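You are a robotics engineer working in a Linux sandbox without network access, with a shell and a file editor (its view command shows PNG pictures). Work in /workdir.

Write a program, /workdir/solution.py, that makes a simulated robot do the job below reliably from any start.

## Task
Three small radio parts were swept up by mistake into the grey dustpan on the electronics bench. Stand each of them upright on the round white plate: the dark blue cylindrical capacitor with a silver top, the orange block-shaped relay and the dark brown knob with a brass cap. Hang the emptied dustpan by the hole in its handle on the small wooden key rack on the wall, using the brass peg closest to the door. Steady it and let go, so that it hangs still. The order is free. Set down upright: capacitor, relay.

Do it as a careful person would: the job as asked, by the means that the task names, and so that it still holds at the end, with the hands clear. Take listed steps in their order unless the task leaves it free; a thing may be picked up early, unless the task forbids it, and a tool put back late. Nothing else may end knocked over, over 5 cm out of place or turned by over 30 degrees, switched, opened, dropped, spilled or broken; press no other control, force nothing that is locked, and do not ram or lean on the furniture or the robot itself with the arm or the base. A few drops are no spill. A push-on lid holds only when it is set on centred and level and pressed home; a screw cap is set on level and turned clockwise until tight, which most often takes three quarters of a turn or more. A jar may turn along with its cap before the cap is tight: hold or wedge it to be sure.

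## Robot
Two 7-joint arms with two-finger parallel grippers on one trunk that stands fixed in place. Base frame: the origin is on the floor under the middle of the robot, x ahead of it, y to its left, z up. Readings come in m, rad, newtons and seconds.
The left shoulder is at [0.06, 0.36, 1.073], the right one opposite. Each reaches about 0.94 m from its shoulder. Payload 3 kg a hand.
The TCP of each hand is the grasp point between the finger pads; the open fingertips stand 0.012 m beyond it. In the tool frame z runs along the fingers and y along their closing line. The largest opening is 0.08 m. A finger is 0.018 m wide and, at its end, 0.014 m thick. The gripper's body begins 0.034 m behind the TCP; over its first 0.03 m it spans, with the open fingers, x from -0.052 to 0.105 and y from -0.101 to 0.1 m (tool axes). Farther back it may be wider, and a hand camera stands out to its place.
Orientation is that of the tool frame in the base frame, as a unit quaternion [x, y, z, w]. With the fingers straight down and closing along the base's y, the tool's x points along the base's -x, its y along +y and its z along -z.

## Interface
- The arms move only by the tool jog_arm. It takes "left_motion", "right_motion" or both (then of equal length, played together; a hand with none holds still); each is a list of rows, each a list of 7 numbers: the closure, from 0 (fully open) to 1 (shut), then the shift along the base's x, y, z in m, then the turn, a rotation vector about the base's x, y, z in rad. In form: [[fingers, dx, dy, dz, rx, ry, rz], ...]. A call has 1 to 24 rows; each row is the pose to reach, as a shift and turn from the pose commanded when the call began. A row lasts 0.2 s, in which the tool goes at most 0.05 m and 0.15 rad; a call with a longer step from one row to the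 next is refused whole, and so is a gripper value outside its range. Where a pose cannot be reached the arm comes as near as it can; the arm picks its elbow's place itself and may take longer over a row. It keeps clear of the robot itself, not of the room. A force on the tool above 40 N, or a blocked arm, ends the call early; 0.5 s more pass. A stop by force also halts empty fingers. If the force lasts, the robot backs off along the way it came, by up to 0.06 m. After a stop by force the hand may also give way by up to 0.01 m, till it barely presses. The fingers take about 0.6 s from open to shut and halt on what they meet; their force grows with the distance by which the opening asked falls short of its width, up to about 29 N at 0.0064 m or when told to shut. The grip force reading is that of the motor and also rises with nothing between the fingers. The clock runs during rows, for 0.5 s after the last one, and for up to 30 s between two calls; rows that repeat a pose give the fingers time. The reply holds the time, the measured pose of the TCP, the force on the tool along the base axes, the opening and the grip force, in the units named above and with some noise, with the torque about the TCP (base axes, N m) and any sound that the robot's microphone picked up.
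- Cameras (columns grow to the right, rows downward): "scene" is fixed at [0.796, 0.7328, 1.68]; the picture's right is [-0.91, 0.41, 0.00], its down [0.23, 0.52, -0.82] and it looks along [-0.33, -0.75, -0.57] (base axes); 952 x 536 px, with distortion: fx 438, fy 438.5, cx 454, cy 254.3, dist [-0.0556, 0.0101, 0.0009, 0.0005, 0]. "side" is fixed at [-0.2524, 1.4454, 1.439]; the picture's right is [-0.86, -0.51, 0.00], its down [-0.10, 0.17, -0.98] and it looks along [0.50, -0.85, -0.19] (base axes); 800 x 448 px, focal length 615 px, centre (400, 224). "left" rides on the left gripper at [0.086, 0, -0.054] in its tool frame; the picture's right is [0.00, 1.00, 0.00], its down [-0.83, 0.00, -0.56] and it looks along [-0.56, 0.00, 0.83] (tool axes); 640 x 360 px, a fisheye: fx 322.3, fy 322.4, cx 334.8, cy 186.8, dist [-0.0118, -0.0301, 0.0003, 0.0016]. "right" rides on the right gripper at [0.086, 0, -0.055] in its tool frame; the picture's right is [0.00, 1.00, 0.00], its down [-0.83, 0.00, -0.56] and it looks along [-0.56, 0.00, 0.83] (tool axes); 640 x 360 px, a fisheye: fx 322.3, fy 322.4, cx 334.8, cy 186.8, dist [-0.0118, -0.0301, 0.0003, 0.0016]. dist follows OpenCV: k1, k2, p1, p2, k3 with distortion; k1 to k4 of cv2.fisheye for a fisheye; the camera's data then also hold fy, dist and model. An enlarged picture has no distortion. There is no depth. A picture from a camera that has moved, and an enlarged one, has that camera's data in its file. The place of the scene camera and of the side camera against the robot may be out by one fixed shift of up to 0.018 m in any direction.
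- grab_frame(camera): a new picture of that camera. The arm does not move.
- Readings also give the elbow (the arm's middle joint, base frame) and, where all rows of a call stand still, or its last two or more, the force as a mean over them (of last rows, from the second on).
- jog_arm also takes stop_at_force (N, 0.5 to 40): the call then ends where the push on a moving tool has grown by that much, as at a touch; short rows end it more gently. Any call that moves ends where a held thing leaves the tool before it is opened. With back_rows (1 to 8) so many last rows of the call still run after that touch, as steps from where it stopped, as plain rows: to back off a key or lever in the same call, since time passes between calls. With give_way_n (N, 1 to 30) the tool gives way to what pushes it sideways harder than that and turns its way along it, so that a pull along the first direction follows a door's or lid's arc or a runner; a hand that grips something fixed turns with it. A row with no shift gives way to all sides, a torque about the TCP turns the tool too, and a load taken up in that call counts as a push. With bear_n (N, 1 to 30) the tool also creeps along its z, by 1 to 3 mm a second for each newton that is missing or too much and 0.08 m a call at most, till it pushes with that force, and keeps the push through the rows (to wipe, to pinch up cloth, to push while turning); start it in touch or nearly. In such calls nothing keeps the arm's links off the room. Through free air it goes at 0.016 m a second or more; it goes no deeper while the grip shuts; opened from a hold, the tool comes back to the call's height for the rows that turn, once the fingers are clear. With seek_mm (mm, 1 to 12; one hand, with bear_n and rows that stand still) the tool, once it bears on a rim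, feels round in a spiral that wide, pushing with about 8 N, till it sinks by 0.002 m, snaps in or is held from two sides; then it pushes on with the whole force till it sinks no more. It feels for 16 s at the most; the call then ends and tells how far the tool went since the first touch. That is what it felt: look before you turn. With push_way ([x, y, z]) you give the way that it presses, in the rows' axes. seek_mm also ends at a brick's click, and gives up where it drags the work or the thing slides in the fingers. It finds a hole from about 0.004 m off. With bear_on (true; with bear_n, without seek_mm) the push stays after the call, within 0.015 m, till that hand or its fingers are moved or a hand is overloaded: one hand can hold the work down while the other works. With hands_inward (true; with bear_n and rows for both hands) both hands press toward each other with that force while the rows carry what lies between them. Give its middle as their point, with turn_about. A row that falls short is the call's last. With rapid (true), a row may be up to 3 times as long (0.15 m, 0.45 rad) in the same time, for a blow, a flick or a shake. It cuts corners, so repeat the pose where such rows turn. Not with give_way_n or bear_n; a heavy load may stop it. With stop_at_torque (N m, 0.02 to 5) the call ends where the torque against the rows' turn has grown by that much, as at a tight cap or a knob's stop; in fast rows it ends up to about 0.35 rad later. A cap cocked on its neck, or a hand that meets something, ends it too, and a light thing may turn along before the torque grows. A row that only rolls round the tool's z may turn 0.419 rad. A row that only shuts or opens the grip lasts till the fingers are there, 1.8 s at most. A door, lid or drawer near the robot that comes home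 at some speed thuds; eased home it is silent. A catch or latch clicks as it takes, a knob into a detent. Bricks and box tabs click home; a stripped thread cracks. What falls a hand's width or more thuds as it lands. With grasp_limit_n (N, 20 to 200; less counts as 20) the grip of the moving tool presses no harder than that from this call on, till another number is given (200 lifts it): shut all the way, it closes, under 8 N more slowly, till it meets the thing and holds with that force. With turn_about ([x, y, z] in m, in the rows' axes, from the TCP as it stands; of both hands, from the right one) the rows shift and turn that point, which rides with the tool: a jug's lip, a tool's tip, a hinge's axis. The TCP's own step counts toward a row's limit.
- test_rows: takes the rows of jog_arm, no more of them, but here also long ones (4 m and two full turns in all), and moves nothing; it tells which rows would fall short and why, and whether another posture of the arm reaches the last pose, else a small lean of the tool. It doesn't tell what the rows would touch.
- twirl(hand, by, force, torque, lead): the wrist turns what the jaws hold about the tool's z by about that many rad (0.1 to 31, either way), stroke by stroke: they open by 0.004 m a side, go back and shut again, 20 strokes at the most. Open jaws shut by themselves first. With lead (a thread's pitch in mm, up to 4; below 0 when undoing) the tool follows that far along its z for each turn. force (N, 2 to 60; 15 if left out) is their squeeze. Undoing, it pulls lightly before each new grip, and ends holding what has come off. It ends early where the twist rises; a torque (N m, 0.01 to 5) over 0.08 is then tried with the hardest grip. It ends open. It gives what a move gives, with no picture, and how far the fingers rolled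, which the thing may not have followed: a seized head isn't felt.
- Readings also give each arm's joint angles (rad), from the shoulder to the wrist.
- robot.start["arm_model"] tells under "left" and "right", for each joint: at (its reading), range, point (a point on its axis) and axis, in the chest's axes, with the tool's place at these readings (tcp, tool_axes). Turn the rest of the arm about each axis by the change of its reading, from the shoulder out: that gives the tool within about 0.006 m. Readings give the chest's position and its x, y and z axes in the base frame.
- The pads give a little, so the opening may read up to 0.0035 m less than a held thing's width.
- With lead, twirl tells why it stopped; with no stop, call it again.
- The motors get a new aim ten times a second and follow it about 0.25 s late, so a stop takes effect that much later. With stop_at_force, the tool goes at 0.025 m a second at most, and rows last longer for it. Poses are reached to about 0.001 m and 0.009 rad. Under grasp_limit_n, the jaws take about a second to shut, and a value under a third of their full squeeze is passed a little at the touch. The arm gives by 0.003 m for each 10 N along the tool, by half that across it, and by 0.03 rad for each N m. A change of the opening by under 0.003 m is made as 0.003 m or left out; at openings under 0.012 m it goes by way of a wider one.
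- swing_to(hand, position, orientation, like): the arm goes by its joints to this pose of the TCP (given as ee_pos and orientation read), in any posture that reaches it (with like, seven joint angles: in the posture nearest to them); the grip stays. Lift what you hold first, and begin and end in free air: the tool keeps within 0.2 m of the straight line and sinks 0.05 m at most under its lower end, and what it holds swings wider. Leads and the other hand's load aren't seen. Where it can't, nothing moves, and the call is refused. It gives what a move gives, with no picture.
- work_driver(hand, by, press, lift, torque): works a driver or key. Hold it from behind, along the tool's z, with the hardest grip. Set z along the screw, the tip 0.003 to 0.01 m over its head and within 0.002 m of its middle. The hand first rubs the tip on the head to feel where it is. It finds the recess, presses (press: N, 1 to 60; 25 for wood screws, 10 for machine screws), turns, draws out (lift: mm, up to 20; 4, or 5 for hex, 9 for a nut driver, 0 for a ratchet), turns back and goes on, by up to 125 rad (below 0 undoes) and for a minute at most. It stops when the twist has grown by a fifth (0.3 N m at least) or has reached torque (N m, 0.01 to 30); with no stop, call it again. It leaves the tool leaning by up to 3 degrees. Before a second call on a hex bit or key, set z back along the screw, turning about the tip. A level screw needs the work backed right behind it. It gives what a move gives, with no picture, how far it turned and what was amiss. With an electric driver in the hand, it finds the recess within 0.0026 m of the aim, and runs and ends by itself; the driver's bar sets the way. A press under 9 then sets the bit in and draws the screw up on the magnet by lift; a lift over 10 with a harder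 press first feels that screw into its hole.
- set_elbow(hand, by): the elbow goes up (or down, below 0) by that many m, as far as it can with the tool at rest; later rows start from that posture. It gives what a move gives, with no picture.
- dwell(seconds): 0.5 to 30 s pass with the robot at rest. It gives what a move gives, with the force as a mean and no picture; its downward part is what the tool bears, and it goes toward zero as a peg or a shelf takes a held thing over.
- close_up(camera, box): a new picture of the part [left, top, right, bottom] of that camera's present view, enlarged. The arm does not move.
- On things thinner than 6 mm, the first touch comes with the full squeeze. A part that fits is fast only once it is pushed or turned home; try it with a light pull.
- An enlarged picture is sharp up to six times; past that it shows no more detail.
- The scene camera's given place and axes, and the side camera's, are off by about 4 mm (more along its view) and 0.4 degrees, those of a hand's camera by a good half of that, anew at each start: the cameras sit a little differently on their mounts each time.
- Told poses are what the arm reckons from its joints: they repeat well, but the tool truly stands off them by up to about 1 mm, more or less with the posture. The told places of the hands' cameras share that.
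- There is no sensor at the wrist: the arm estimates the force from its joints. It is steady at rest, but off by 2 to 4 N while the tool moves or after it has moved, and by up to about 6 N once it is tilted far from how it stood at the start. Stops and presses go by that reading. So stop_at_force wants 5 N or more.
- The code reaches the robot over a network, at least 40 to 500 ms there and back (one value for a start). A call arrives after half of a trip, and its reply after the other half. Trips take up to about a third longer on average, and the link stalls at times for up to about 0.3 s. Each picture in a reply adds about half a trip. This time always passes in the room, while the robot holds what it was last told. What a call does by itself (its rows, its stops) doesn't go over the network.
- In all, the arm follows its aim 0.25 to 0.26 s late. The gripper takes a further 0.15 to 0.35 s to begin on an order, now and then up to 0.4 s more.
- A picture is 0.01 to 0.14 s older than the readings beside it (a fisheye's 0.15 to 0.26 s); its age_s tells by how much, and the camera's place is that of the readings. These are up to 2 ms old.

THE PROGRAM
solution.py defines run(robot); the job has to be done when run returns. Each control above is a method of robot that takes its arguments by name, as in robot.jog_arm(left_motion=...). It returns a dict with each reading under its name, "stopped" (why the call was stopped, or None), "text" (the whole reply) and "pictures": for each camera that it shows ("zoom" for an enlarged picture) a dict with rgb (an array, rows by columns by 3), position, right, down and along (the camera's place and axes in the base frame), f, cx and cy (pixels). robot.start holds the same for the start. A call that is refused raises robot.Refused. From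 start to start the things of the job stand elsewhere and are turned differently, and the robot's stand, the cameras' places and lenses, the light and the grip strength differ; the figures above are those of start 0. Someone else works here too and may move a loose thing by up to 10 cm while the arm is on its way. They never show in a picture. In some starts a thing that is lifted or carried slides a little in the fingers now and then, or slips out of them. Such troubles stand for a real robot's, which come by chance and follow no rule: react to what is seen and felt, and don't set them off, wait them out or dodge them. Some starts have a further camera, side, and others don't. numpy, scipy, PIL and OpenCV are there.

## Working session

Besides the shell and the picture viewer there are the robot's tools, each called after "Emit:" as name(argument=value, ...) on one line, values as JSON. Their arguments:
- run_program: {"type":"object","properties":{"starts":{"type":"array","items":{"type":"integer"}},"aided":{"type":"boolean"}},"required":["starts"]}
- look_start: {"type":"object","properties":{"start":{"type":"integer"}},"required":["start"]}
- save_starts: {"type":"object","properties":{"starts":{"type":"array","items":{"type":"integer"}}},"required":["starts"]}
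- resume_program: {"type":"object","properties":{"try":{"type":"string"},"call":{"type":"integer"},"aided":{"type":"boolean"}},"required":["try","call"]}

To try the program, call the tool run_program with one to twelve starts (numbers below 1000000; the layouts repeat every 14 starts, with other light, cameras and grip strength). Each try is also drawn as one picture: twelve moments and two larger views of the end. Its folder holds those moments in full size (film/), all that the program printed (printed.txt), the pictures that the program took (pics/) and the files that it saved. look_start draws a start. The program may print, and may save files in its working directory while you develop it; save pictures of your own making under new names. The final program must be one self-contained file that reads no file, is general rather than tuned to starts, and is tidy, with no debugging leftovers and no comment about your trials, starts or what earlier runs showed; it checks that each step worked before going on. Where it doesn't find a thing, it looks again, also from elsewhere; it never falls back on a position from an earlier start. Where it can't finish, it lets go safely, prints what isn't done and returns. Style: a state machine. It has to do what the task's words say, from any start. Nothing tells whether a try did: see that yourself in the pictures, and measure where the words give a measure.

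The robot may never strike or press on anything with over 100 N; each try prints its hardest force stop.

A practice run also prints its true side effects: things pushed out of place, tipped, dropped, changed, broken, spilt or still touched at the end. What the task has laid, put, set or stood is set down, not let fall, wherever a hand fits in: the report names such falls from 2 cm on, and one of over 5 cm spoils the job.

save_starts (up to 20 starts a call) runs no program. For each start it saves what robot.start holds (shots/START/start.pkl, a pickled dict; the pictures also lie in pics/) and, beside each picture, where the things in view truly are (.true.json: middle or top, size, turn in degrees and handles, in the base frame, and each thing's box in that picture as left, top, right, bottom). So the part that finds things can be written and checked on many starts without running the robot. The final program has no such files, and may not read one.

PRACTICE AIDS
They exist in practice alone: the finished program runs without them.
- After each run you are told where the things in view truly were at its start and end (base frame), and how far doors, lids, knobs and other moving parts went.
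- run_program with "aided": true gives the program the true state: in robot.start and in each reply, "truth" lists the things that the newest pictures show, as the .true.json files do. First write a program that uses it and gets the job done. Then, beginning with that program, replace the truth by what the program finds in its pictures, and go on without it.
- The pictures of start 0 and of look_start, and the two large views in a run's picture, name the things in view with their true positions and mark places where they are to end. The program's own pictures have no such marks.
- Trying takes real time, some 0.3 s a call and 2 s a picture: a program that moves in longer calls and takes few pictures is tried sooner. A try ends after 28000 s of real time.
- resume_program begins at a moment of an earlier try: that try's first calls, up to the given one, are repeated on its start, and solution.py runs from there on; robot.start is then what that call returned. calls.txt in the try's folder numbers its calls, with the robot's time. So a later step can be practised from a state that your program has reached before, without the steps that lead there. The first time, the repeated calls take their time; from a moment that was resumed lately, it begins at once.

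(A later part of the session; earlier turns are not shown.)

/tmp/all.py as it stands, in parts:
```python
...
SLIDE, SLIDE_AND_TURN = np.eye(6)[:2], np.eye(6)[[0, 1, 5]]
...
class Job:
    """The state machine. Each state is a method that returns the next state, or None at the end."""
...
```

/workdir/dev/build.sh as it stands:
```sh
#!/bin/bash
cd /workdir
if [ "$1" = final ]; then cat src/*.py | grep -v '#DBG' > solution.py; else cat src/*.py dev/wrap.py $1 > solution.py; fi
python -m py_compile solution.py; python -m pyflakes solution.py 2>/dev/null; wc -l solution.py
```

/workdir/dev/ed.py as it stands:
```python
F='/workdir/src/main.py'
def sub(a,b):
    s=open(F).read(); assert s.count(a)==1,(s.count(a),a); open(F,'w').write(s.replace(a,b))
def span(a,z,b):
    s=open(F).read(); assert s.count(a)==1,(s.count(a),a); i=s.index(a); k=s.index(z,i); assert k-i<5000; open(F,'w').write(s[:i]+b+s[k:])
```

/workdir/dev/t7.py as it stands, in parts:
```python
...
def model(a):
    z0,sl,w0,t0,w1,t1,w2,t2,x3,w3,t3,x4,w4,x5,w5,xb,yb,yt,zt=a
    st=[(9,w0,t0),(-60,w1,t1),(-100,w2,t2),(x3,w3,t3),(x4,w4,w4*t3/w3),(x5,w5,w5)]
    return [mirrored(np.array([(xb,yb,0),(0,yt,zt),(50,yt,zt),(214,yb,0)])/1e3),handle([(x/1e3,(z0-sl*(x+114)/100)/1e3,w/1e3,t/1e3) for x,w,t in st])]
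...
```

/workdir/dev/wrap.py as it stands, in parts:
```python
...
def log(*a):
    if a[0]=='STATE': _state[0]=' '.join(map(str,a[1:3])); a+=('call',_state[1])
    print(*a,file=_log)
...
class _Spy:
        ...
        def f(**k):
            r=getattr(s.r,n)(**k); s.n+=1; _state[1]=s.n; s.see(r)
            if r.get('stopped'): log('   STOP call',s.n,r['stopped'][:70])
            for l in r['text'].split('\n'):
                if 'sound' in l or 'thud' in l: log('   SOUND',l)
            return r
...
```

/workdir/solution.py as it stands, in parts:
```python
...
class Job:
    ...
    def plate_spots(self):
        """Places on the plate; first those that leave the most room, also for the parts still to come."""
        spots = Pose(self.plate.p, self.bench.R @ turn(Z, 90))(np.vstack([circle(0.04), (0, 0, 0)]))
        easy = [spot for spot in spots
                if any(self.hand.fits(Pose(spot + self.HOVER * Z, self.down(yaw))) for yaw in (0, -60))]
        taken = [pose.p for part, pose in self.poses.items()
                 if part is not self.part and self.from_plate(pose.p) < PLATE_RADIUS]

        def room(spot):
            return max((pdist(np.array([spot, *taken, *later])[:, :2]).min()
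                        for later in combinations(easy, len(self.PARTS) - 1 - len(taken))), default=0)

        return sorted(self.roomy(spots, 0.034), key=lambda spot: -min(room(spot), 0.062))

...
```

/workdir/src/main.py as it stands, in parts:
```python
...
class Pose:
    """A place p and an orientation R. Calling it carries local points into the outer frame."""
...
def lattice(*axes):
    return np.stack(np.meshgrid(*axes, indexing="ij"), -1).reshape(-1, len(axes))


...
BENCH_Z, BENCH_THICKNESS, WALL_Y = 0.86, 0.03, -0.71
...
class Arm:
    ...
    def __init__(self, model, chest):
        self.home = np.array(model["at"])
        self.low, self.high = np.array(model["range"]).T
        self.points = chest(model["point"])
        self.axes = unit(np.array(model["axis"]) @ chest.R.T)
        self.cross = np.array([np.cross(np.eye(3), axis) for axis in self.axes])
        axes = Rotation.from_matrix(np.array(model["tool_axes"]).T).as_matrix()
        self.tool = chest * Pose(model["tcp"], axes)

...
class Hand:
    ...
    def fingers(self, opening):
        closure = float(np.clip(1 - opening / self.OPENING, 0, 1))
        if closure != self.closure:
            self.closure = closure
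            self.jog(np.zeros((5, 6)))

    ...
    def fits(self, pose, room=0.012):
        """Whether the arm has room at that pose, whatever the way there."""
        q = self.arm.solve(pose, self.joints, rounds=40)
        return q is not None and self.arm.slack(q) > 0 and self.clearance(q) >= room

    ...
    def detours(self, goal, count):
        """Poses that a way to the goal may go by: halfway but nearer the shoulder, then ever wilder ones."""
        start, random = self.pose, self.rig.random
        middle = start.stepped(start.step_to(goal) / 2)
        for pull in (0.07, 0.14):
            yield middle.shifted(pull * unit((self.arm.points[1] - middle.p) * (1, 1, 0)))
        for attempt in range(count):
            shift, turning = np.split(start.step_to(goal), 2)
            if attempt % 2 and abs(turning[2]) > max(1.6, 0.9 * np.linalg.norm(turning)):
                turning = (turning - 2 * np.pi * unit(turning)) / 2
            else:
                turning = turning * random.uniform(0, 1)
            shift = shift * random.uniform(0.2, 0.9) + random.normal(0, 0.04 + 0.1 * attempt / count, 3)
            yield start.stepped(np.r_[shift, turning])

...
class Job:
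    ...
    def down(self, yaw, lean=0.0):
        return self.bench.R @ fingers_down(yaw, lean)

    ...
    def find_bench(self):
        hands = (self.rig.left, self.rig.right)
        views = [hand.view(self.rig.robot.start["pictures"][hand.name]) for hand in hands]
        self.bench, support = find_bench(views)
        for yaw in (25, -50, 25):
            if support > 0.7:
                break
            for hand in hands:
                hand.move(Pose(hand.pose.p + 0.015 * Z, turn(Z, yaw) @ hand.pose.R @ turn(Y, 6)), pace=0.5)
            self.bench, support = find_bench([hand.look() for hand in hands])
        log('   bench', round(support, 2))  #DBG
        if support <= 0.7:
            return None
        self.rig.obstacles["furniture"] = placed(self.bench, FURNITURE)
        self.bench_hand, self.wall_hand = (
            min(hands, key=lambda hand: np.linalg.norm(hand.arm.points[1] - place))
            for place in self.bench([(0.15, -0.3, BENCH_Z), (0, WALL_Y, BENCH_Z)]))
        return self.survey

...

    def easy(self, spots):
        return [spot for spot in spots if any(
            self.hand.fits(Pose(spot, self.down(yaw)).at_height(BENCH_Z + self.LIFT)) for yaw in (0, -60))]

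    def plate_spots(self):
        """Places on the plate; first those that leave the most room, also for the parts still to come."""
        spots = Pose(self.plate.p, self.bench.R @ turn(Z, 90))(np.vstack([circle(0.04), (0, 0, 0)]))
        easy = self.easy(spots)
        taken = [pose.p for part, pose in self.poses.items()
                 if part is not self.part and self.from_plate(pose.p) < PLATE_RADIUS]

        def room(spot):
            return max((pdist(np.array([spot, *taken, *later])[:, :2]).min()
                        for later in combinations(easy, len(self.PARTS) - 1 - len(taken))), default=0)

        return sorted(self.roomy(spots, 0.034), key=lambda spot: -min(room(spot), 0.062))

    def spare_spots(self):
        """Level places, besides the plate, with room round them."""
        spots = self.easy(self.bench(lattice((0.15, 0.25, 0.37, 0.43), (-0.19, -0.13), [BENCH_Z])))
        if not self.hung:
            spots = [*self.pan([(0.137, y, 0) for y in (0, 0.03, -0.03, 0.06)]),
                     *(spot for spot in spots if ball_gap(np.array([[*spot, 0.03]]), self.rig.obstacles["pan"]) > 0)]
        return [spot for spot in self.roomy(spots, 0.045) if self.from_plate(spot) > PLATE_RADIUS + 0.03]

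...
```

```bash
cd /workdir/dev && python - <<'E'
from ed import *
span("    def easy(self, spots):","    def plate_spots","")
sub('''        easy = self.easy(spots)
''','''        easy = [spot for spot in spots
                if any(self.hand.fits(Pose(spot + self.HOVER * Z, self.down(yaw))) for yaw in (0, -60))]
''')
sub('''        spots = self.easy(self.bench(lattice((0.15, 0.25, 0.37, 0.43), (-0.19, -0.13), [BENCH_Z])))
''','''        spots = [spot for spot in self.bench(lattice((0.15, 0.25, 0.37, 0.43), (-0.19, -0.13), [BENCH_Z]))
                 if np.linalg.norm(spot - self.hand.arm.shoulder) < 0.76]
''')
sub('"""Level places, besides the plate, with room round them."""','"""Level places besides the plate, in easy reach and with room round them."""')
sub('''        self.points = chest(model["point"])
''','''        self.points = chest(model["point"])
        self.shoulder = self.points[1]
''')
sub("(self.arm.points[1] - middle.p)","(self.arm.shoulder - middle.p)")
sub("hand.arm.points[1] - place","hand.arm.shoulder - place")
E
OMP_NUM_THREADS=1 python t12.py; cd ..; dev/build.sh; cat dev/story.py
```

```text
0 0 0 | #0 lean 0>0 p2 at [ 0.09 -0.42] tilt 0 0s | #0 lean 0>0 p2 at [ 0.05 -0.47] tilt 0 1s | #0 lean 0>0 p2 at [ 0.11 -0.5 ] tilt 0 0s
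0 0 3 | #0 lean 0>0 p2 at [ 0.06 -0.49] tilt 0 1s | #0 lean 0>0 p2 at [ 0.1  -0.55] tilt 0 1s | #0 lean 0>0 p2 at [ 0.13 -0.49] tilt 0 0s
0 1 4 | #3 lean -20>20 p2 at [ 0.08 -0.49] tilt 0 5s | #0 lean 0>0 p2 at [ 0.05 -0.43] tilt 0 1s | #0 lean 0>0 p2 at [ 0.11 -0.41] tilt 0 1s
0 0 10 | #0 lean 0>0 p2 at [ 0.08 -0.47] tilt 0 1s | #0 lean 0>0 p2 at [ 0.09 -0.54] tilt 0 1s | #0 lean 0>0 p2 at [ 0.14 -0.5 ] tilt 0 2s
0 0 12 | #0 lean 0>0 p2 at [ 0.11 -0.4 ] tilt 0 1s | #0 lean 0>0 p2 at [ 0.07 -0.45] tilt 0 1s | #0 lean 0>0 p2 at [ 0.13 -0.48] tilt 0 0s
0 0 13 | #0 lean 0>0 p2 at [ 0.12 -0.4 ] tilt 0 0s | #0 lean 0>0 p2 at [ 0.08 -0.45] tilt 0 1s | #0 lean 0>0 p2 at [ 0.14 -0.48] tilt 0 0s
1634 solution.py
import sys,re,numpy as np
# compact story of a run: positions in the pan frame (mm)
r=sys.argv[1]; L=open('/workdir/runs/'+r.replace('_','_start')+'/log.txt').read().split('\n')
import pickle; P=pickle.load(open('/workdir/runs/'+r.replace('_','_start')+'/out.pkl','rb')); T=next(p['truth'] for p in P if 'dustpan' in p['truth'])['dustpan']
a=np.radians(T['yaw']); B=np.array([[np.cos(a),-np.sin(a)],[np.sin(a),np.cos(a)]]); o=np.array(T['centre'][:2])-0.043*B[:,0]
num=lambda s:[float(x) for x in re.findall(r'-?\d+\.?\d*(?:e-?\d+)?',s)]
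loc=lambda v:'(%.0f,%.0f,%.0f)'%(*((np.array(v[:2])-o)@B*1e3),(v[2]-0.86)*1e3)
out=[];pic=0;mv={}
def flush():
    for k,v in mv.items(): out.append(v)
    mv.clear()
for l in L:
    s=l.strip()
    if s.startswith('pic '): pic=int(s[4:])
    elif s.startswith('moved'): v=num(s); n=s.split('[')[0].split()[-1][:3]; mv[n]=f'{n}>{loc(v)}t{v[4]:.0f}'
    elif s.startswith('read'): flush(); v=num(s.split(']',1)[1]); out.append(f"#{pic}:{s.split()[1][:3]}{loc(v)}t{v[3]:.0f},{v[4]},{v[5]}")
    elif s.startswith('grip'): flush(); v=num(s.replace('float64','')); out.append(f'\n  GRIP y{v[0]:.0f} o{v[1]*1e3:.0f} l{v[2]:.0f} p{v[4]:.0f}')
    elif s.startswith('width'): out.append('w%.0f'%(num(s)[0]*1e3))
    elif s.startswith('touch'): flush(); out.append('touch%.0f'%num(s)[2])
    elif s.startswith('dragged'): out.append('DRAG%.0fN'%num(s)[5])
    elif s.startswith('DROP'): mv.clear(); out.append('\n'+re.sub(r' +',' ',s))
    elif s.startswith('TROUBLE'): flush(); out.append(f'!#{pic} '+s[-22:] if 'left the tool' not in s else '!SLIP')
    elif s.startswith('STOP') and 'as muc' not in s and 'left the tool' not in s: out.append(s)
flush(); print(' '.join(out))
```

Emit:
run_program(starts=[32,33,34,35,36,37,38,39,40,41,46,60], aided=true)

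```text
start 32: the program ran to its end; ended at 296 s after 132 calls; force stops 0; side effects: none; picture: runs/017_start32/film.png
truly, at the start (base frame, m): capacitor middle [0.55, -0.08, 0.876], turned 90.0 degrees; side plate middle [0.499, -0.339, 0.87], turned -99.0 degrees; relay middle [0.669, -0.08, 0.876], turned 90.0 degrees; spare knob middle [0.61, -0.06, 0.872], turned 90.0 degrees; dustpan middle [0.552, -0.08, 0.892], turned 0.0 degrees; right key peg top [0.29, -0.564, 1.333], turned -180.0 degrees
truly, at the end (base frame, m): capacitor middle [0.489, -0.376, 0.879], turned 90.0 degrees; side plate middle [0.501, -0.337, 0.87], turned -100.0 degrees; relay middle [0.52, -0.303, 0.877], turned 29.0 degrees; spare knob middle [0.463, -0.32, 0.874], turned 112.0 degrees; dustpan middle [0.29, -0.556, 1.17], turned 89.0 degrees; right key peg top [0.29, -0.564, 1.333], turned -180.0 degrees; supply switch middle [0.735, -0.244, 0.893], turned to -0.0 degrees (shut 0.0, open 50.0); test fan rotor middle [0.75, -0.318, 1.041], turned to -0.0 degrees (shut 0.0, open 360.0); supply voltage dial middle [0.805, -0.248, 0.915], turned to 0.0 degrees (shut 0.0, open 120.0)
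truly, parts that move: test fan rotor turns from 0 (shut) to 360 (open) degrees: -0 at the start, -0 to -0 on the way, -0 at the end; supply switch turns from 0 (shut) to 50 (open) degrees: -0 at the start, -0 to -0 on the way, -0 at the end; supply voltage dial turns from 0 (shut) to 120 (open) degrees: 0 at the start, 0 to 0 on the way, 0 at the end; oscilloscope switch turns from 0 (shut) to 50 (open) degrees: -0 at the start, -0 to -0 on the way, -0 at the end; oscilloscope gain dial turns from 0 (shut) to 120 (open) degrees: 0 at the start, 0 to 0 on the way, 0 at the end; oscilloscope source dial turns from 0 (shut) to 90 (open) degrees: 0 at the start, 0 to 0 on the way, 0 at the end; electronics bench right cable door turns from 0 (shut) to 100 (open) degrees: 0 at the start, 0 to 0 on the way, 0 at the end
Done.

start 33: the program ran to its end; ended at 261 s after 123 calls; force stops 0; side effects: none; picture: runs/017_start33/film.png
truly, at the start (base frame, m): capacitor middle [0.481, 0.155, 0.876], turned 135.0 degrees; side plate middle [0.634, -0.09, 0.87], turned -134.0 degrees; relay middle [0.565, 0.239, 0.876], turned 135.0 degrees; spare knob middle [0.509, 0.212, 0.872], turned 135.0 degrees; dustpan middle [0.482, 0.157, 0.892], turned 45.0 degrees; right key peg top [0.639, -0.371, 1.333], turned -135.0 degrees
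truly, at the end (base frame, m): capacitor middle [0.675, -0.101, 0.879], turned 153.0 degrees; side plate middle [0.634, -0.09, 0.87], turned -134.0 degrees; relay middle [0.607, -0.062, 0.877], turned 135.0 degrees; spare knob middle [0.616, -0.126, 0.874], turned 158.0 degrees; dustpan middle [0.634, -0.364, 1.17], turned 133.0 degrees; right key peg top [0.639, -0.371, 1.333], turned -135.0 degrees; supply switch middle [0.728, 0.17, 0.893], turned to -0.0 degrees (shut 0.0, open 50.0); test fan rotor middle [0.791, 0.128, 1.041], turned to -0.0 degrees (shut 0.0, open 360.0); supply voltage dial middle [0.78, 0.217, 0.915], turned to 0.0 degrees (shut 0.0, open 120.0)
truly, parts that move: test fan rotor turns from 0 (shut) to 360 (open) degrees: -0 at the start, -0 to -0 on the way, -0 at the end; supply switch turns from 0 (shut) to 50 (open) degrees: -0 at the start, -0 to -0 on the way, -0 at the end; supply voltage dial turns from 0 (shut) to 120 (open) degrees: 0 at the start, 0 to 0 on the way, 0 at the end; oscilloscope switch turns from 0 (shut) to 50 (open) degrees: -0 at the start, -0 to -0 on the way, -0 at the end; oscilloscope gain dial turns from 0 (shut) to 120 (open) degrees: 0 at the start, 0 to 0 on the way, 0 at the end; oscilloscope source dial turns from 0 (shut) to 90 (open) degrees: 0 at the start, 0 to 0 on the way, 0 at the end; electronics bench right cable door turns from 0 (shut) to 100 (open) degrees: 0 at the start, 0 to 0 on the way, 0 at the end
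Done.

start 34: the program ran to its end; ended at 273 s after 112 calls; force stops 0; side effects: none; picture: runs/017_start34/film.png
truly, at the start (base frame, m): capacitor middle [0.551, 0.226, 0.876], turned 135.0 degrees; side plate middle [0.687, 0.011, 0.87], turned -48.0 degrees; relay middle [0.635, 0.31, 0.876], turned 135.0 degrees; spare knob middle [0.58, 0.283, 0.872], turned 135.0 degrees; dustpan middle [0.553, 0.228, 0.892], turned 45.0 degrees; right key peg top [0.71, -0.3, 1.333], turned -135.0 degrees
truly, at the end (base frame, m): capacitor middle [0.725, -0.001, 0.879], turned 136.0 degrees; side plate middle [0.686, 0.012, 0.87], turned -48.0 degrees; relay middle [0.657, 0.039, 0.877], turned 135.0 degrees; spare knob middle [0.666, -0.025, 0.874], turned 158.0 degrees; dustpan middle [0.705, -0.293, 1.17], turned 131.0 degrees; right key peg top [0.71, -0.3, 1.333], turned -135.0 degrees; supply switch middle [0.798, 0.241, 0.893], turned to -0.0 degrees (shut 0.0, open 50.0); test fan rotor middle [0.862, 0.199, 1.041], turned to -0.0 degrees (shut 0.0, open 360.0); supply voltage dial middle [0.851, 0.288, 0.915], turned to 0.0 degrees (shut 0.0, open 120.0)
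truly, parts that move: test fan rotor turns from 0 (shut) to 360 (open) degrees: -0 at the start, -0 to -0 on the way, -0 at the end; supply switch turns from 0 (shut) to 50 (open) degrees: -0 at the start, -0 to -0 on the way, -0 at the end; supply voltage dial turns from 0 (shut) to 120 (open) degrees: 0 at the start, 0 to 0 on the way, 0 at the end; oscilloscope switch turns from 0 (shut) to 50 (open) degrees: -0 at the start, -0 to -0 on the way, -0 at the end; oscilloscope gain dial turns from 0 (shut) to 120 (open) degrees: 0 at the start, 0 to 0 on the way, 0 at the end; oscilloscope source dial turns from 0 (shut) to 90 (open) degrees: 0 at the start, 0 to 0 on the way, 0 at the end
Done.

start 35: the program ran to its end; ended at 293 s after 146 calls; force stops 0; side effects: none; picture: runs/017_start35/film.png
truly, at the start (base frame, m): capacitor middle [0.445, 0.262, 0.876], turned 135.0 degrees; side plate middle [0.576, 0.028, 0.87], turned -45.0 degrees; relay middle [0.529, 0.345, 0.876], turned 135.0 degrees; spare knob middle [0.474, 0.318, 0.872], turned 135.0 degrees; dustpan middle [0.447, 0.263, 0.892], turned 45.0 degrees; right key peg top [0.604, -0.264, 1.333], turned -135.0 degrees
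truly, at the end (base frame, m): capacitor middle [0.612, 0.017, 0.879], turned 136.0 degrees; side plate middle [0.576, 0.028, 0.87], turned -45.0 degrees; relay middle [0.545, 0.055, 0.877], turned 135.0 degrees; spare knob middle [0.553, -0.006, 0.874], turned 172.0 degrees; dustpan middle [0.598, -0.258, 1.17], turned 134.0 degrees; right key peg top [0.604, -0.264, 1.333], turned -135.0 degrees; supply switch middle [0.692, 0.277, 0.893], turned to -0.0 degrees (shut 0.0, open 50.0); test fan rotor middle [0.756, 0.234, 1.041], turned to -0.0 degrees (shut 0.0, open 360.0); supply voltage dial middle [0.745, 0.323, 0.915], turned to 0.0 degrees (shut 0.0, open 120.0)
truly, parts that move: test fan rotor turns from 0 (shut) to 360 (open) degrees: -0 at the start, -0 to -0 on the way, -0 at the end; supply switch turns from 0 (shut) to 50 (open) degrees: -0 at the start, -0 to -0 on the way, -0 at the end; supply voltage dial turns from 0 (shut) to 120 (open) degrees: 0 at the start, 0 to 0 on the way, 0 at the end; oscilloscope switch turns from 0 (shut) to 50 (open) degrees: -0 at the start, -0 to -0 on the way, -0 at the end; oscilloscope gain dial turns from 0 (shut) to 120 (open) degrees: 0 at the start, 0 to 0 on the way, 0 at the end; oscilloscope source dial turns from 0 (shut) to 90 (open) degrees: 0 at the start, 0 to 0 on the way, 0 at the end
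pick: the left hand was stopped: stopped in row 5 (left hand): the held thing left the tool; the commanded pose is now the measured one
carry: the left hand was stopped: stopped in row 7 (left hand): the held thing left the tool; the commanded pose is now the measured one
Done.

start 36: the program ran to its end; ended at 253 s after 113 calls; force stops 0; side effects: none; picture: runs/017_start36/film.png
truly, at the start (base frame, m): capacitor middle [0.516, 0.262, 0.876], turned 135.0 degrees; side plate middle [0.683, 0.018, 0.87], turned 157.0 degrees; relay middle [0.6, 0.345, 0.876], turned 135.0 degrees; spare knob middle [0.544, 0.318, 0.872], turned 135.0 degrees; dustpan middle [0.518, 0.263, 0.892], turned 45.0 degrees; right key peg top [0.675, -0.264, 1.333], turned -135.0 degrees
truly, at the end (base frame, m): capacitor middle [0.723, 0.009, 0.879], turned 135.0 degrees; side plate middle [0.682, 0.02, 0.87], turned 157.0 degrees; relay middle [0.654, 0.049, 0.877], turned 136.0 degrees; spare knob middle [0.664, -0.016, 0.874], turned -171.0 degrees; dustpan middle [0.67, -0.258, 1.17], turned 132.0 degrees; right key peg top [0.675, -0.264, 1.333], turned -135.0 degrees; supply switch middle [0.763, 0.276, 0.893], turned to -0.0 degrees (shut 0.0, open 50.0); test fan rotor middle [0.826, 0.234, 1.041], turned to -0.0 degrees (shut 0.0, open 360.0); supply voltage dial middle [0.815, 0.323, 0.915], turned to 0.0 degrees (shut 0.0, open 120.0)
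truly, parts that move: test fan rotor turns from 0 (shut) to 360 (open) degrees: -0 at the start, -0 to -0 on the way, -0 at the end; supply switch turns from 0 (shut) to 50 (open) degrees: -0 at the start, -0 to -0 on the way, -0 at the end; supply voltage dial turns from 0 (shut) to 120 (open) degrees: 0 at the start, 0 to 0 on the way, 0 at the end; oscilloscope switch turns from 0 (shut) to 50 (open) degrees: -0 at the start, -0 to -0 on the way, -0 at the end; oscilloscope gain dial turns from 0 (shut) to 120 (open) degrees: 0 at the start, 0 to 0 on the way, 0 at the end; oscilloscope source dial turns from 0 (shut) to 90 (open) degrees: 0 at the start, 0 to 0 on the way, 0 at the end
Done.

start 37: the program ran to its end; ended at 276 s after 132 calls; force stops 0; side effects: none; picture: runs/017_start37/film.png
truly, at the start (base frame, m): capacitor middle [0.481, 0.297, 0.876], turned 135.0 degrees; side plate middle [0.634, 0.062, 0.87], turned -141.0 degrees; relay middle [0.565, 0.381, 0.876], turned 135.0 degrees; spare knob middle [0.509, 0.354, 0.872], turned 135.0 degrees; dustpan middle [0.482, 0.299, 0.892], turned 45.0 degrees; right key peg top [0.639, -0.229, 1.333], turned -135.0 degrees
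truly, at the end (base frame, m): capacitor middle [0.67, 0.051, 0.879], turned 135.0 degrees; side plate middle [0.632, 0.064, 0.87], turned -141.0 degrees; relay middle [0.602, 0.092, 0.877], turned 135.0 degrees; spare knob middle [0.611, 0.027, 0.874], turned 158.0 degrees; dustpan middle [0.633, -0.223, 1.17], turned 134.0 degrees; right key peg top [0.639, -0.229, 1.333], turned -135.0 degrees; supply switch middle [0.728, 0.312, 0.893], turned to -0.0 degrees (shut 0.0, open 50.0); test fan rotor middle [0.791, 0.27, 1.041], turned to -0.0 degrees (shut 0.0, open 360.0); supply voltage dial middle [0.78, 0.358, 0.915], turned to 0.0 degrees (shut 0.0, open 120.0)
truly, parts that move: test fan rotor turns from 0 (shut) to 360 (open) degrees: -0 at the start, -0 to -0 on the way, -0 at the end; supply switch turns from 0 (shut) to 50 (open) degrees: -0 at the start, -0 to -0 on the way, -0 at the end; supply voltage dial turns from 0 (shut) to 120 (open) degrees: 0 at the start, 0 to 0 on the way, 0 at the end; oscilloscope switch turns from 0 (shut) to 50 (open) degrees: -0 at the start, -0 to -0 on the way, -0 at the end; oscilloscope gain dial turns from 0 (shut) to 120 (open) degrees: 0 at the start, 0 to 0 on the way, 0 at the end; oscilloscope source dial turns from 0 (shut) to 90 (open) degrees: 0 at the start, 0 to 0 on the way, 0 at the end
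carry: the left hand was stopped: stopped in row 4 (left hand): the held thing left the tool; the commanded pose is now the measured one
Done.

start 38: the program ran to its end; ended at 283 s after 112 calls; force stops 0; side effects: none; picture: runs/017_start38/film.png
truly, at the start (base frame, m): capacitor middle [0.445, 0.262, 0.876], turned 135.0 degrees; side plate middle [0.626, 0.006, 0.87], turned -27.0 degrees; relay middle [0.529, 0.345, 0.876], turned 135.0 degrees; spare knob middle [0.474, 0.318, 0.872], turned 135.0 degrees; dustpan middle [0.447, 0.263, 0.892], turned 45.0 degrees; right key peg top [0.604, -0.264, 1.333], turned -135.0 degrees
truly, at the end (base frame, m): capacitor middle [0.666, -0.004, 0.879], turned 136.0 degrees; side plate middle [0.624, 0.008, 0.87], turned -27.0 degrees; relay middle [0.595, 0.036, 0.877], turned 135.0 degrees; spare knob middle [0.606, -0.028, 0.874], turned 98.0 degrees; dustpan middle [0.599, -0.258, 1.17], turned 132.0 degrees; right key peg top [0.604, -0.264, 1.333], turned -135.0 degrees; supply switch middle [0.692, 0.276, 0.893], turned to -0.0 degrees (shut 0.0, open 50.0); test fan rotor middle [0.756, 0.234, 1.041], turned to -0.0 degrees (shut 0.0, open 360.0); supply voltage dial middle [0.745, 0.323, 0.915], turned to 0.0 degrees (shut 0.0, open 120.0)
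truly, parts that move: test fan rotor turns from 0 (shut) to 360 (open) degrees: -0 at the start, -0 to -0 on the way, -0 at the end; supply switch turns from 0 (shut) to 50 (open) degrees: -0 at the start, -0 to -0 on the way, -0 at the end; supply voltage dial turns from 0 (shut) to 120 (open) degrees: 0 at the start, 0 to 0 on the way, 0 at the end; oscilloscope switch turns from 0 (shut) to 50 (open) degrees: -0 at the start, -0 to -0 on the way, -0 at the end; oscilloscope gain dial turns from 0 (shut) to 120 (open) degrees: 0 at the start, 0 to 0 on the way, 0 at the end; oscilloscope source dial turns from 0 (shut) to 90 (open) degrees: 0 at the start, 0 to 0 on the way, 0 at the end
Done.

start 39: the program ran to its end; ended at 251 s after 119 calls; force stops 0; side effects: none; picture: runs/017_start39/film.png
truly, at the start (base frame, m): capacitor middle [0.445, 0.262, 0.876], turned 135.0 degrees; side plate middle [0.578, 0.05, 0.87], turned -133.0 degrees; relay middle [0.529, 0.345, 0.876], turned 135.0 degrees; spare knob middle [0.474, 0.318, 0.872], turned 135.0 degrees; dustpan middle [0.447, 0.263, 0.892], turned 45.0 degrees; right key peg top [0.604, -0.264, 1.333], turned -135.0 degrees
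truly, at the end (base frame, m): capacitor middle [0.614, 0.039, 0.879], turned 136.0 degrees; side plate middle [0.576, 0.052, 0.87], turned -133.0 degrees; relay middle [0.546, 0.08, 0.877], turned 136.0 degrees; spare knob middle [0.556, 0.014, 0.874], turned 159.0 degrees; dustpan middle [0.599, -0.257, 1.17], turned 132.0 degrees; right key peg top [0.604, -0.264, 1.333], turned -135.0 degrees; supply switch middle [0.692, 0.276, 0.893], turned to -0.0 degrees (shut 0.0, open 50.0); test fan rotor middle [0.756, 0.234, 1.041], turned to -0.0 degrees (shut 0.0, open 360.0); supply voltage dial middle [0.745, 0.323, 0.915], turned to 0.0 degrees (shut 0.0, open 120.0)
truly, parts that move: test fan rotor turns from 0 (shut) to 360 (open) degrees: -0 at the start, -0 to -0 on the way, -0 at the end; supply switch turns from 0 (shut) to 50 (open) degrees: -0 at the start, -0 to -0 on the way, -0 at the end; supply voltage dial turns from 0 (shut) to 120 (open) degrees: 0 at the start, 0 to 0 on the way, 0 at the end; oscilloscope switch turns from 0 (shut) to 50 (open) degrees: -0 at the start, -0 to -0 on the way, -0 at the end; oscilloscope gain dial turns from 0 (shut) to 120 (open) degrees: 0 at the start, 0 to 0 on the way, 0 at the end; oscilloscope source dial turns from 0 (shut) to 90 (open) degrees: 0 at the start, 0 to 0 on the way, 0 at the end
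Done.

start 40: the program ran to its end; ended at 240 s after 112 calls; force stops 0; side effects: none; picture: runs/017_start40/film.png
truly, at the start (base frame, m): capacitor middle [0.445, 0.332, 0.876], turned 135.0 degrees; side plate middle [0.598, 0.134, 0.87], turned -40.0 degrees; relay middle [0.529, 0.416, 0.876], turned 135.0 degrees; spare knob middle [0.474, 0.389, 0.872], turned 135.0 degrees; dustpan middle [0.447, 0.334, 0.892], turned 45.0 degrees; right key peg top [0.604, -0.194, 1.333], turned -135.0 degrees
truly, at the end (base frame, m): capacitor middle [0.634, 0.122, 0.879], turned 106.0 degrees; side plate middle [0.596, 0.135, 0.87], turned -40.0 degrees; relay middle [0.566, 0.16, 0.877], turned 135.0 degrees; spare knob middle [0.575, 0.096, 0.874], turned 158.0 degrees; dustpan middle [0.599, -0.187, 1.17], turned 132.0 degrees; right key peg top [0.604, -0.194, 1.333], turned -135.0 degrees; supply switch middle [0.692, 0.347, 0.893], turned to -0.0 degrees (shut 0.0, open 50.0); test fan rotor middle [0.756, 0.305, 1.041], turned to -0.0 degrees (shut 0.0, open 360.0); supply voltage dial middle [0.745, 0.394, 0.915], turned to 0.0 degrees (shut 0.0, open 120.0)
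truly, parts that move: test fan rotor turns from 0 (shut) to 360 (open) degrees: -0 at the start, -0 to -0 on the way, -0 at the end; supply switch turns from 0 (shut) to 50 (open) degrees: -0 at the start, -0 to -0 on the way, -0 at the end; supply voltage dial turns from 0 (shut) to 120 (open) degrees: 0 at the start, 0 to 0 on the way, 0 at the end; oscilloscope switch turns from 0 (shut) to 50 (open) degrees: -0 at the start, -0 to -0 on the way, -0 at the end; oscilloscope gain dial turns from 0 (shut) to 120 (open) degrees: 0 at the start, 0 to 0 on the way, 0 at the end; oscilloscope source dial turns from 0 (shut) to 90 (open) degrees: 0 at the start, 0 to 0 on the way, 0 at the end
Done.

start 41: the program ran to its end; ended at 245 s after 112 calls; force stops 0; side effects: none; picture: runs/017_start41/film.png
truly, at the start (base frame, m): capacitor middle [0.516, 0.332, 0.876], turned 135.0 degrees; side plate middle [0.675, 0.129, 0.87], turned 129.0 degrees; relay middle [0.6, 0.416, 0.876], turned 135.0 degrees; spare knob middle [0.544, 0.389, 0.872], turned 135.0 degrees; dustpan middle [0.518, 0.334, 0.892], turned 45.0 degrees; right key peg top [0.675, -0.194, 1.333], turned -135.0 degrees
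truly, at the end (base frame, m): capacitor middle [0.712, 0.117, 0.879], turned 166.0 degrees; side plate middle [0.672, 0.131, 0.87], turned 129.0 degrees; relay middle [0.642, 0.159, 0.877], turned 135.0 degrees; spare knob middle [0.654, 0.093, 0.874], turned 159.0 degrees; dustpan middle [0.669, -0.188, 1.17], turned 133.0 degrees; right key peg top [0.675, -0.194, 1.333], turned -135.0 degrees; supply switch middle [0.763, 0.347, 0.893], turned to -0.0 degrees (shut 0.0, open 50.0); test fan rotor middle [0.826, 0.305, 1.041], turned to -0.0 degrees (shut 0.0, open 360.0); supply voltage dial middle [0.815, 0.394, 0.915], turned to 0.0 degrees (shut 0.0, open 120.0)
truly, parts that move: test fan rotor turns from 0 (shut) to 360 (open) degrees: -0 at the start, -0 to -0 on the way, -0 at the end; supply switch turns from 0 (shut) to 50 (open) degrees: -0 at the start, -0 to -0 on the way, -0 at the end; supply voltage dial turns from 0 (shut) to 120 (open) degrees: 0 at the start, 0 to 0 on the way, 0 at the end; oscilloscope switch turns from 0 (shut) to 50 (open) degrees: -0 at the start, -0 to -0 on the way, -0 at the end; oscilloscope gain dial turns from 0 (shut) to 120 (open) degrees: 0 at the start, 0 to 0 on the way, 0 at the end; oscilloscope source dial turns from 0 (shut) to 90 (open) degrees: 0 at the start, 0 to 0 on the way, 0 at the end
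Done.

start 46: the program ran to its end; ended at 272 s after 119 calls; force stops 0; side effects: none; picture: runs/017_start46/film.png
truly, at the start (base frame, m): capacitor middle [0.55, -0.08, 0.876], turned 90.0 degrees; side plate middle [0.499, -0.339, 0.87], turned -99.0 degrees; relay middle [0.669, -0.08, 0.876], turned 90.0 degrees; spare knob middle [0.61, -0.06, 0.872], turned 90.0 degrees; dustpan middle [0.552, -0.08, 0.892], turned 0.0 degrees; right key peg top [0.29, -0.564, 1.333], turned -180.0 degrees
truly, at the end (base frame, m): capacitor middle [0.497, -0.298, 0.879], turned 90.0 degrees; side plate middle [0.499, -0.339, 0.87], turned -99.0 degrees; relay middle [0.462, -0.318, 0.877], turned 90.0 degrees; spare knob middle [0.464, -0.358, 0.874], turned 52.0 degrees; dustpan middle [0.291, -0.556, 1.17], turned 87.0 degrees; right key peg top [0.29, -0.564, 1.333], turned -180.0 degrees; supply switch middle [0.735, -0.244, 0.893], turned to -0.0 degrees (shut 0.0, open 50.0); test fan rotor middle [0.75, -0.318, 1.041], turned to -0.0 degrees (shut 0.0, open 360.0); supply voltage dial middle [0.805, -0.248, 0.915], turned to 0.0 degrees (shut 0.0, open 120.0)
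truly, parts that move: test fan rotor turns from 0 (shut) to 360 (open) degrees: -0 at the start, -0 to -0 on the way, -0 at the end; supply switch turns from 0 (shut) to 50 (open) degrees: -0 at the start, -0 to -0 on the way, -0 at the end; supply voltage dial turns from 0 (shut) to 120 (open) degrees: 0 at the start, 0 to 0 on the way, 0 at the end; oscilloscope switch turns from 0 (shut) to 50 (open) degrees: -0 at the start, -0 to -0 on the way, -0 at the end; oscilloscope gain dial turns from 0 (shut) to 120 (open) degrees: 0 at the start, 0 to 0 on the way, 0 at the end; oscilloscope source dial turns from 0 (shut) to 90 (open) degrees: 0 at the start, 0 to 0 on the way, 0 at the end
Done.

start 60: the program ran to its end; ended at 260 s after 119 calls; force stops 0; side effects: none; picture: runs/017_start60/film.png
truly, at the start (base frame, m): capacitor middle [0.55, -0.08, 0.876], turned 90.0 degrees; side plate middle [0.499, -0.339, 0.87], turned -99.0 degrees; relay middle [0.669, -0.08, 0.876], turned 90.0 degrees; spare knob middle [0.61, -0.06, 0.872], turned 90.0 degrees; dustpan middle [0.552, -0.08, 0.892], turned 0.0 degrees; right key peg top [0.29, -0.564, 1.333], turned -180.0 degrees
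truly, at the end (base frame, m): capacitor middle [0.507, -0.299, 0.879], turned 90.0 degrees; side plate middle [0.499, -0.339, 0.87], turned -99.0 degrees; relay middle [0.462, -0.318, 0.877], turned 60.0 degrees; spare knob middle [0.469, -0.366, 0.874], turned 82.0 degrees; dustpan middle [0.292, -0.556, 1.17], turned 87.0 degrees; right key peg top [0.29, -0.564, 1.333], turned -180.0 degrees; supply switch middle [0.735, -0.244, 0.893], turned to -0.0 degrees (shut 0.0, open 50.0); test fan rotor middle [0.75, -0.319, 1.041], turned to -0.0 degrees (shut 0.0, open 360.0); supply voltage dial middle [0.805, -0.248, 0.915], turned to 0.0 degrees (shut 0.0, open 120.0)
truly, parts that move: test fan rotor turns from 0 (shut) to 360 (open) degrees: -0 at the start, -0 to -0 on the way, -0 at the end; supply switch turns from 0 (shut) to 50 (open) degrees: -0 at the start, -0 to -0 on the way, -0 at the end; supply voltage dial turns from 0 (shut) to 120 (open) degrees: 0 at the start, 0 to 0 on the way, 0 at the end; oscilloscope switch turns from 0 (shut) to 50 (open) degrees: -0 at the start, -0 to -0 on the way, -0 at the end; oscilloscope gain dial turns from 0 (shut) to 120 (open) degrees: 0 at the start, 0 to 0 on the way, 0 at the end; oscilloscope source dial turns from 0 (shut) to 90 (open) degrees: 0 at the start, 0 to 0 on the way, 0 at the end
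Done.
```

View /workdir/runs/017_start35/film.png

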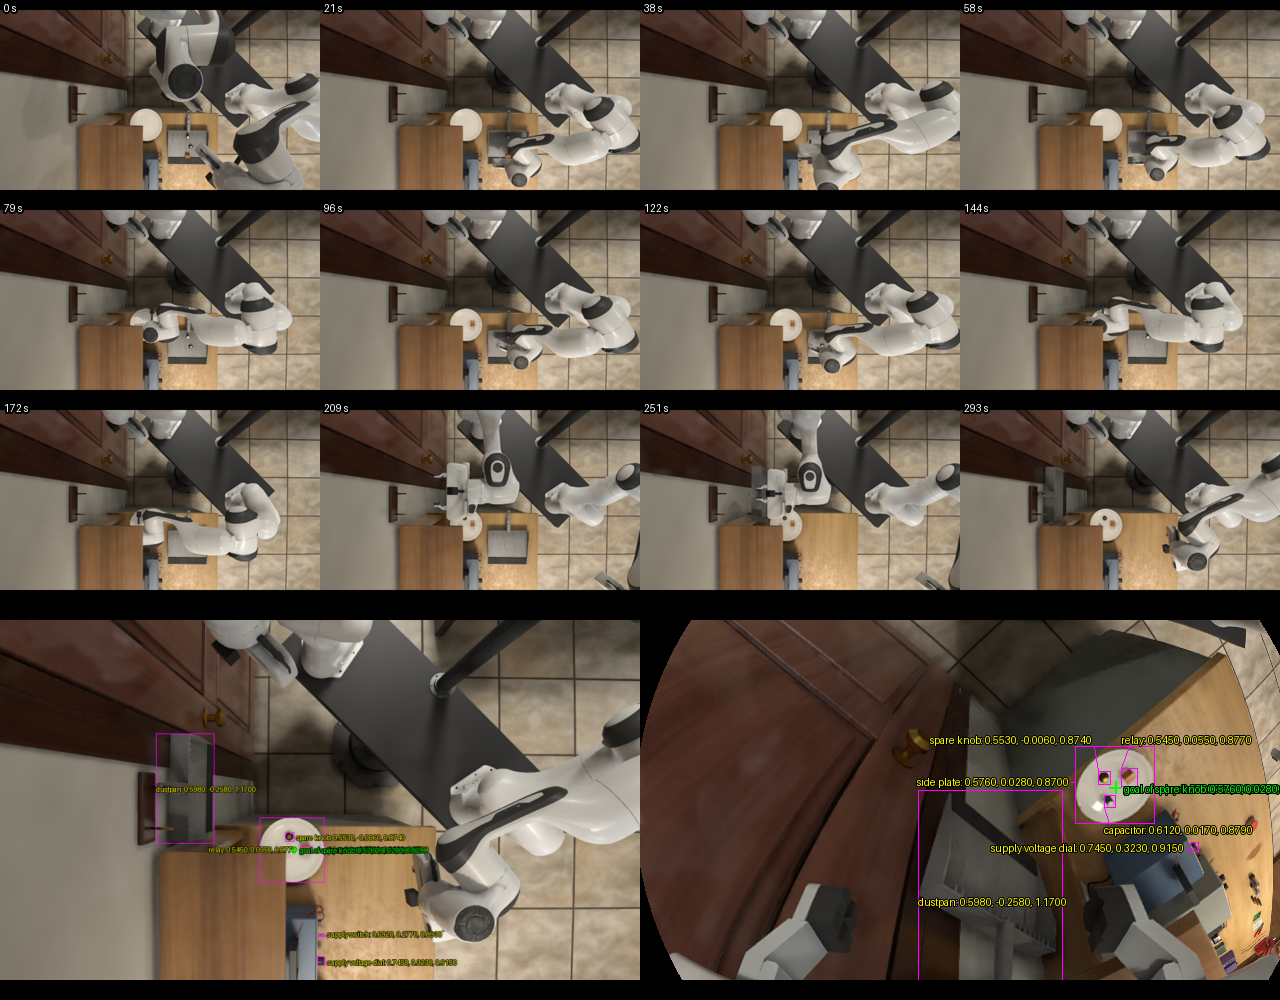

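```bash
cd /workdir && cp src/main.py /tmp/main_v4.py; for s in 32 33 35 37 39; do echo "== $s"; python dev/story.py 017_$s; done; grep -h "   touch" runs/017_start3[2-7]/log.txt | cut -c1-80
```

```text
== 32
#7:rel(160,-1,14)t9,0.75,0.36 
  GRIP y-1 o46 l-20 p2 w28 STOP call 24 stopped in row 13 (right hand): the force on the tool changed by as mu rel>(9,-224,18)t3 touch-3 pla>(-8,-257,10)t0 #10:rel(10,-223,17)t0,0.87,0.57 #11:kno(101,20,11)t0,0.98,0.23 
  GRIP y-22 o41 l0 p2 w16 kno>(-46,-240,14)t0 touch0 #14:kno(-46,-240,14)t0,0.95,0.27 #15:cap(41,0,16)t0,0.9,0.64 
  GRIP y1 o35 l0 p2 cap>(63,60,16)t0 #19:cap(63,60,16)t0,0.87,0.62 
  GRIP y1 o35 l0 p2 w19 cap>(-20,-296,19)t1 touch0 #22:cap(-19,-297,18)t0,0.92,0.7 w22 dus>(-219,-476,310)t79
== 33
#7:rel(160,-1,14)t9,0.75,0.34 
  GRIP y-1 o47 l0 p2 w27 rel>(-23,-243,18)t4 touch-3 #10:rel(-23,-243,17)t0,0.66,0.37 #11:kno(101,20,11)t0,0.96,0.25 
  GRIP y-23 o41 l0 p2 w16 kno>(-62,-295,14)t1 touch0 #14:kno(-62,-295,14)t0,0.94,0.38 #15:cap(42,0,16)t0,0.93,0.74 
  GRIP y0 o35 l0 p2 cap>(96,49,17)t0 #19:cap(96,49,16)t0,0.97,0.87 
  GRIP y-23 o35 l0 p2 w19 cap>(-3,-319,19)t0 touch-1 #22:cap(-4,-318,18)t0,0.89,0.66 w22 STOP call 109 stopped in row 10 (right hand): the force on the tool changed by as mu dus>(-218,-476,310)t78
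== 35
#7:rel(159,-0,14)t10,0.73,0.22 
  GRIP y-2 o47 l0 p2 w28 rel>(157,2,15)t0 !SLIP #11:rel(158,3,14)t7,0.77,0.27 
  GRIP y1 o46 l0 p2 w28 rel>(-35,-216,18)t5 touch11 #14:rel(-35,-216,17)t0,0.72,0.5 #15:kno(100,21,11)t0,0.98,0.25 
  GRIP y-23 o41 l0 p2 w16 kno>(96,-32,12)t0 !SLIP #19:kno(95,-31,11)t0,0.95,0.21 
  GRIP y-23 o41 l0 p2 w16 kno>(-72,-265,14)t0 touch-0 #22:kno(-72,-265,14)t0,0.97,0.27 #23:cap(41,1,16)t0,0.93,0.67 
  GRIP y0 o35 l0 p2 w20 cap>(-14,-291,19)t0 touch0 #26:cap(-14,-289,18)t1,0.92,0.7 w22 dus>(-219,-475,310)t79
== 37
#7:rel(160,-1,14)t10,0.72,0.18 #8:rel(160,-1,15)t3,0.89,0.6 
  GRIP y-1 o44 l0 p2 w28 rel>(135,8,15)t0 !SLIP #12:rel(135,8,14)t0,0.88,0.26 
  GRIP y16 o44 l0 p2 w28 rel>(-19,-233,17)t1 touch-1 pla>(-17,-272,10)t0 #15:rel(-19,-231,17)t0,0.67,0.4 #16:kno(101,20,11)t0,0.97,0.23 
  GRIP y-23 o41 l0 p2 w16 kno>(-58,-284,14)t0 touch0 #19:kno(-58,-284,14)t0,0.95,0.26 #20:cap(41,-1,16)t0,0.92,0.69 
  GRIP y0 o35 l0 p2 w20 cap>(1,-308,19)t1 touch0 #23:cap(1,-308,18)t0,0.91,0.74 w22 STOP call 118 stopped in row 10 (right hand): the force on the tool changed by as mu dus>(-219,-477,310)t79
== 39
#7:rel(160,1,14)t9,0.75,0.26 
  GRIP y-2 o47 l0 p2 w28 rel>(-17,-202,18)t4 touch-4 pla>(-15,-240,10)t0 #10:rel(-18,-198,17)t0,0.72,0.49 #11:kno(101,21,11)t0,0.97,0.23 
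  GRIP y-23 o41 l0 p2 w16 kno>(-56,-253,14)t0 touch0 #14:kno(-57,-252,14)t0,0.96,0.27 #15:cap(41,1,16)t0,0.96,0.75 
  GRIP y-1 o35 l0 p2 w20 cap>(3,-276,19)t1 touch-0 #18:cap(2,-276,18)t0,0.9,0.74 #21:kno(-57,-252,14)t0,0.97,0.26 w22 dus>(-218,-473,312)t77
   touch [ 0.461  0.196 -3.247] [-1.2 -0.1  0.2] stopped in row 13 (right hand):
   touch [ 0.253 -0.124  0.2  ] [-1.1  0.   1.2] stopped in row 8 (right hand): 
   touch [0.423 0.006 0.3  ] [-0.6  1.4  0.2] stopped in row 8 (right hand): the
   touch [-0.5   -0.026 -2.626] [-0.2  0.4  2.1] stopped in row 13 (left hand): 
   touch [ 0.22  -0.282  0.   ] [ 0.  -0.9  0.8] stopped in row 10 (left hand): 
   touch [ 0.144 -0.463 -0.8  ] [-0.2 -0.1  1.2] stopped in row 12 (left hand): 
   touch [ 0.384  0.573 -3.12 ] [-1.4 -1.   3.8] stopped in row 13 (left hand): 
   touch [-0.114  0.2    0.3  ] [ 0.4 -0.6  3.1] stopped in row 10 (left hand): 
   touch [-0.399 -0.413  1.2  ] [-1.7 -0.2  1.7] stopped in row 9 (left hand): t
   touch [ 0.535  0.108 10.941] [-1.1  0.8  1. ] stopped in row 5 (left hand): t
   touch [ 0.037  0.393 -0.3  ] [1.4 3.  0.8] stopped in row 9 (left hand): the 
   touch [0.326 0.041 0.5  ] [-0.3  1.1  2. ] stopped in row 9 (left hand): the 
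   touch [ 1.07  -0.011 -3.369] [ 0.4 -0.1  0. ] stopped in row 15 (left hand): 
   touch [0.606 0.084 4.4  ] [-1.6  0.5  0.4] stopped in row 4 (left hand): the 
   touch [0.537 0.232 0.4  ] [-0.1  0.6  1.3] stopped in row 10 (left hand): the
   touch [ 0.218  0.162 -0.6  ] [ 1.3 -0.2 -0.4] stopped in row 10 (left hand): 
   touch [-0.138 -0.196  0.3  ] [ 0.7  0.1 -0.7] stopped in row 10 (left hand): 
   touch [0.376 0.335 0.4  ] [0.8 0.5 0.3] stopped in row 10 (left hand): the fo
```

```bash
cd /workdir && cat > dev/panfaults.py <<'E'

def _named(name):
    def deco(f):
        f.__name__=name; setattr(Job,name,f); return f
    return deco
_n=Counter(); _lifts=Job.pan_lifts; _thread=Job.thread; _cp=Job.carry_pan; _fit=fit
def fit(views,cue,outline,pose,moves,reaches,contrast):
    p,s=_fit(views,cue,outline,pose,moves,reaches,contrast)
    if outline is pan_from_behind and moves is SLIDE_AND_TURN:
        _n['pick']+=1
        if _n['pick']==1: log('FAULT finger on handle'); p=p*Pose((0,0.033,0))
        if _n['pick']==2: log('FAULT beside handle'); p=p*Pose((0,0.07,0))
    return p,s
@_named('thread')
def _t(job):
    _n['thread']+=1
    if _n['thread']<=4:
        off=[(0.005,0,0),(0,-0.006,0),(0.02,0,0),(0,0.005,0)][_n['thread']-1]; log('FAULT peg',off); good=job.peg; job.peg=good*Pose(off)
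        try: return _thread(job)
        finally: job.peg=good
    return _thread(job)
@_named('carry_pan')
def _c(job):
    _n['carry']+=1
    if _n['carry']==1:
        log('FAULT drop'); job.hand.fingers(0.04); return job.back_off
    return _cp(job)
E
dev/build.sh dev/panfaults.py
```

```text
1661 solution.py
```

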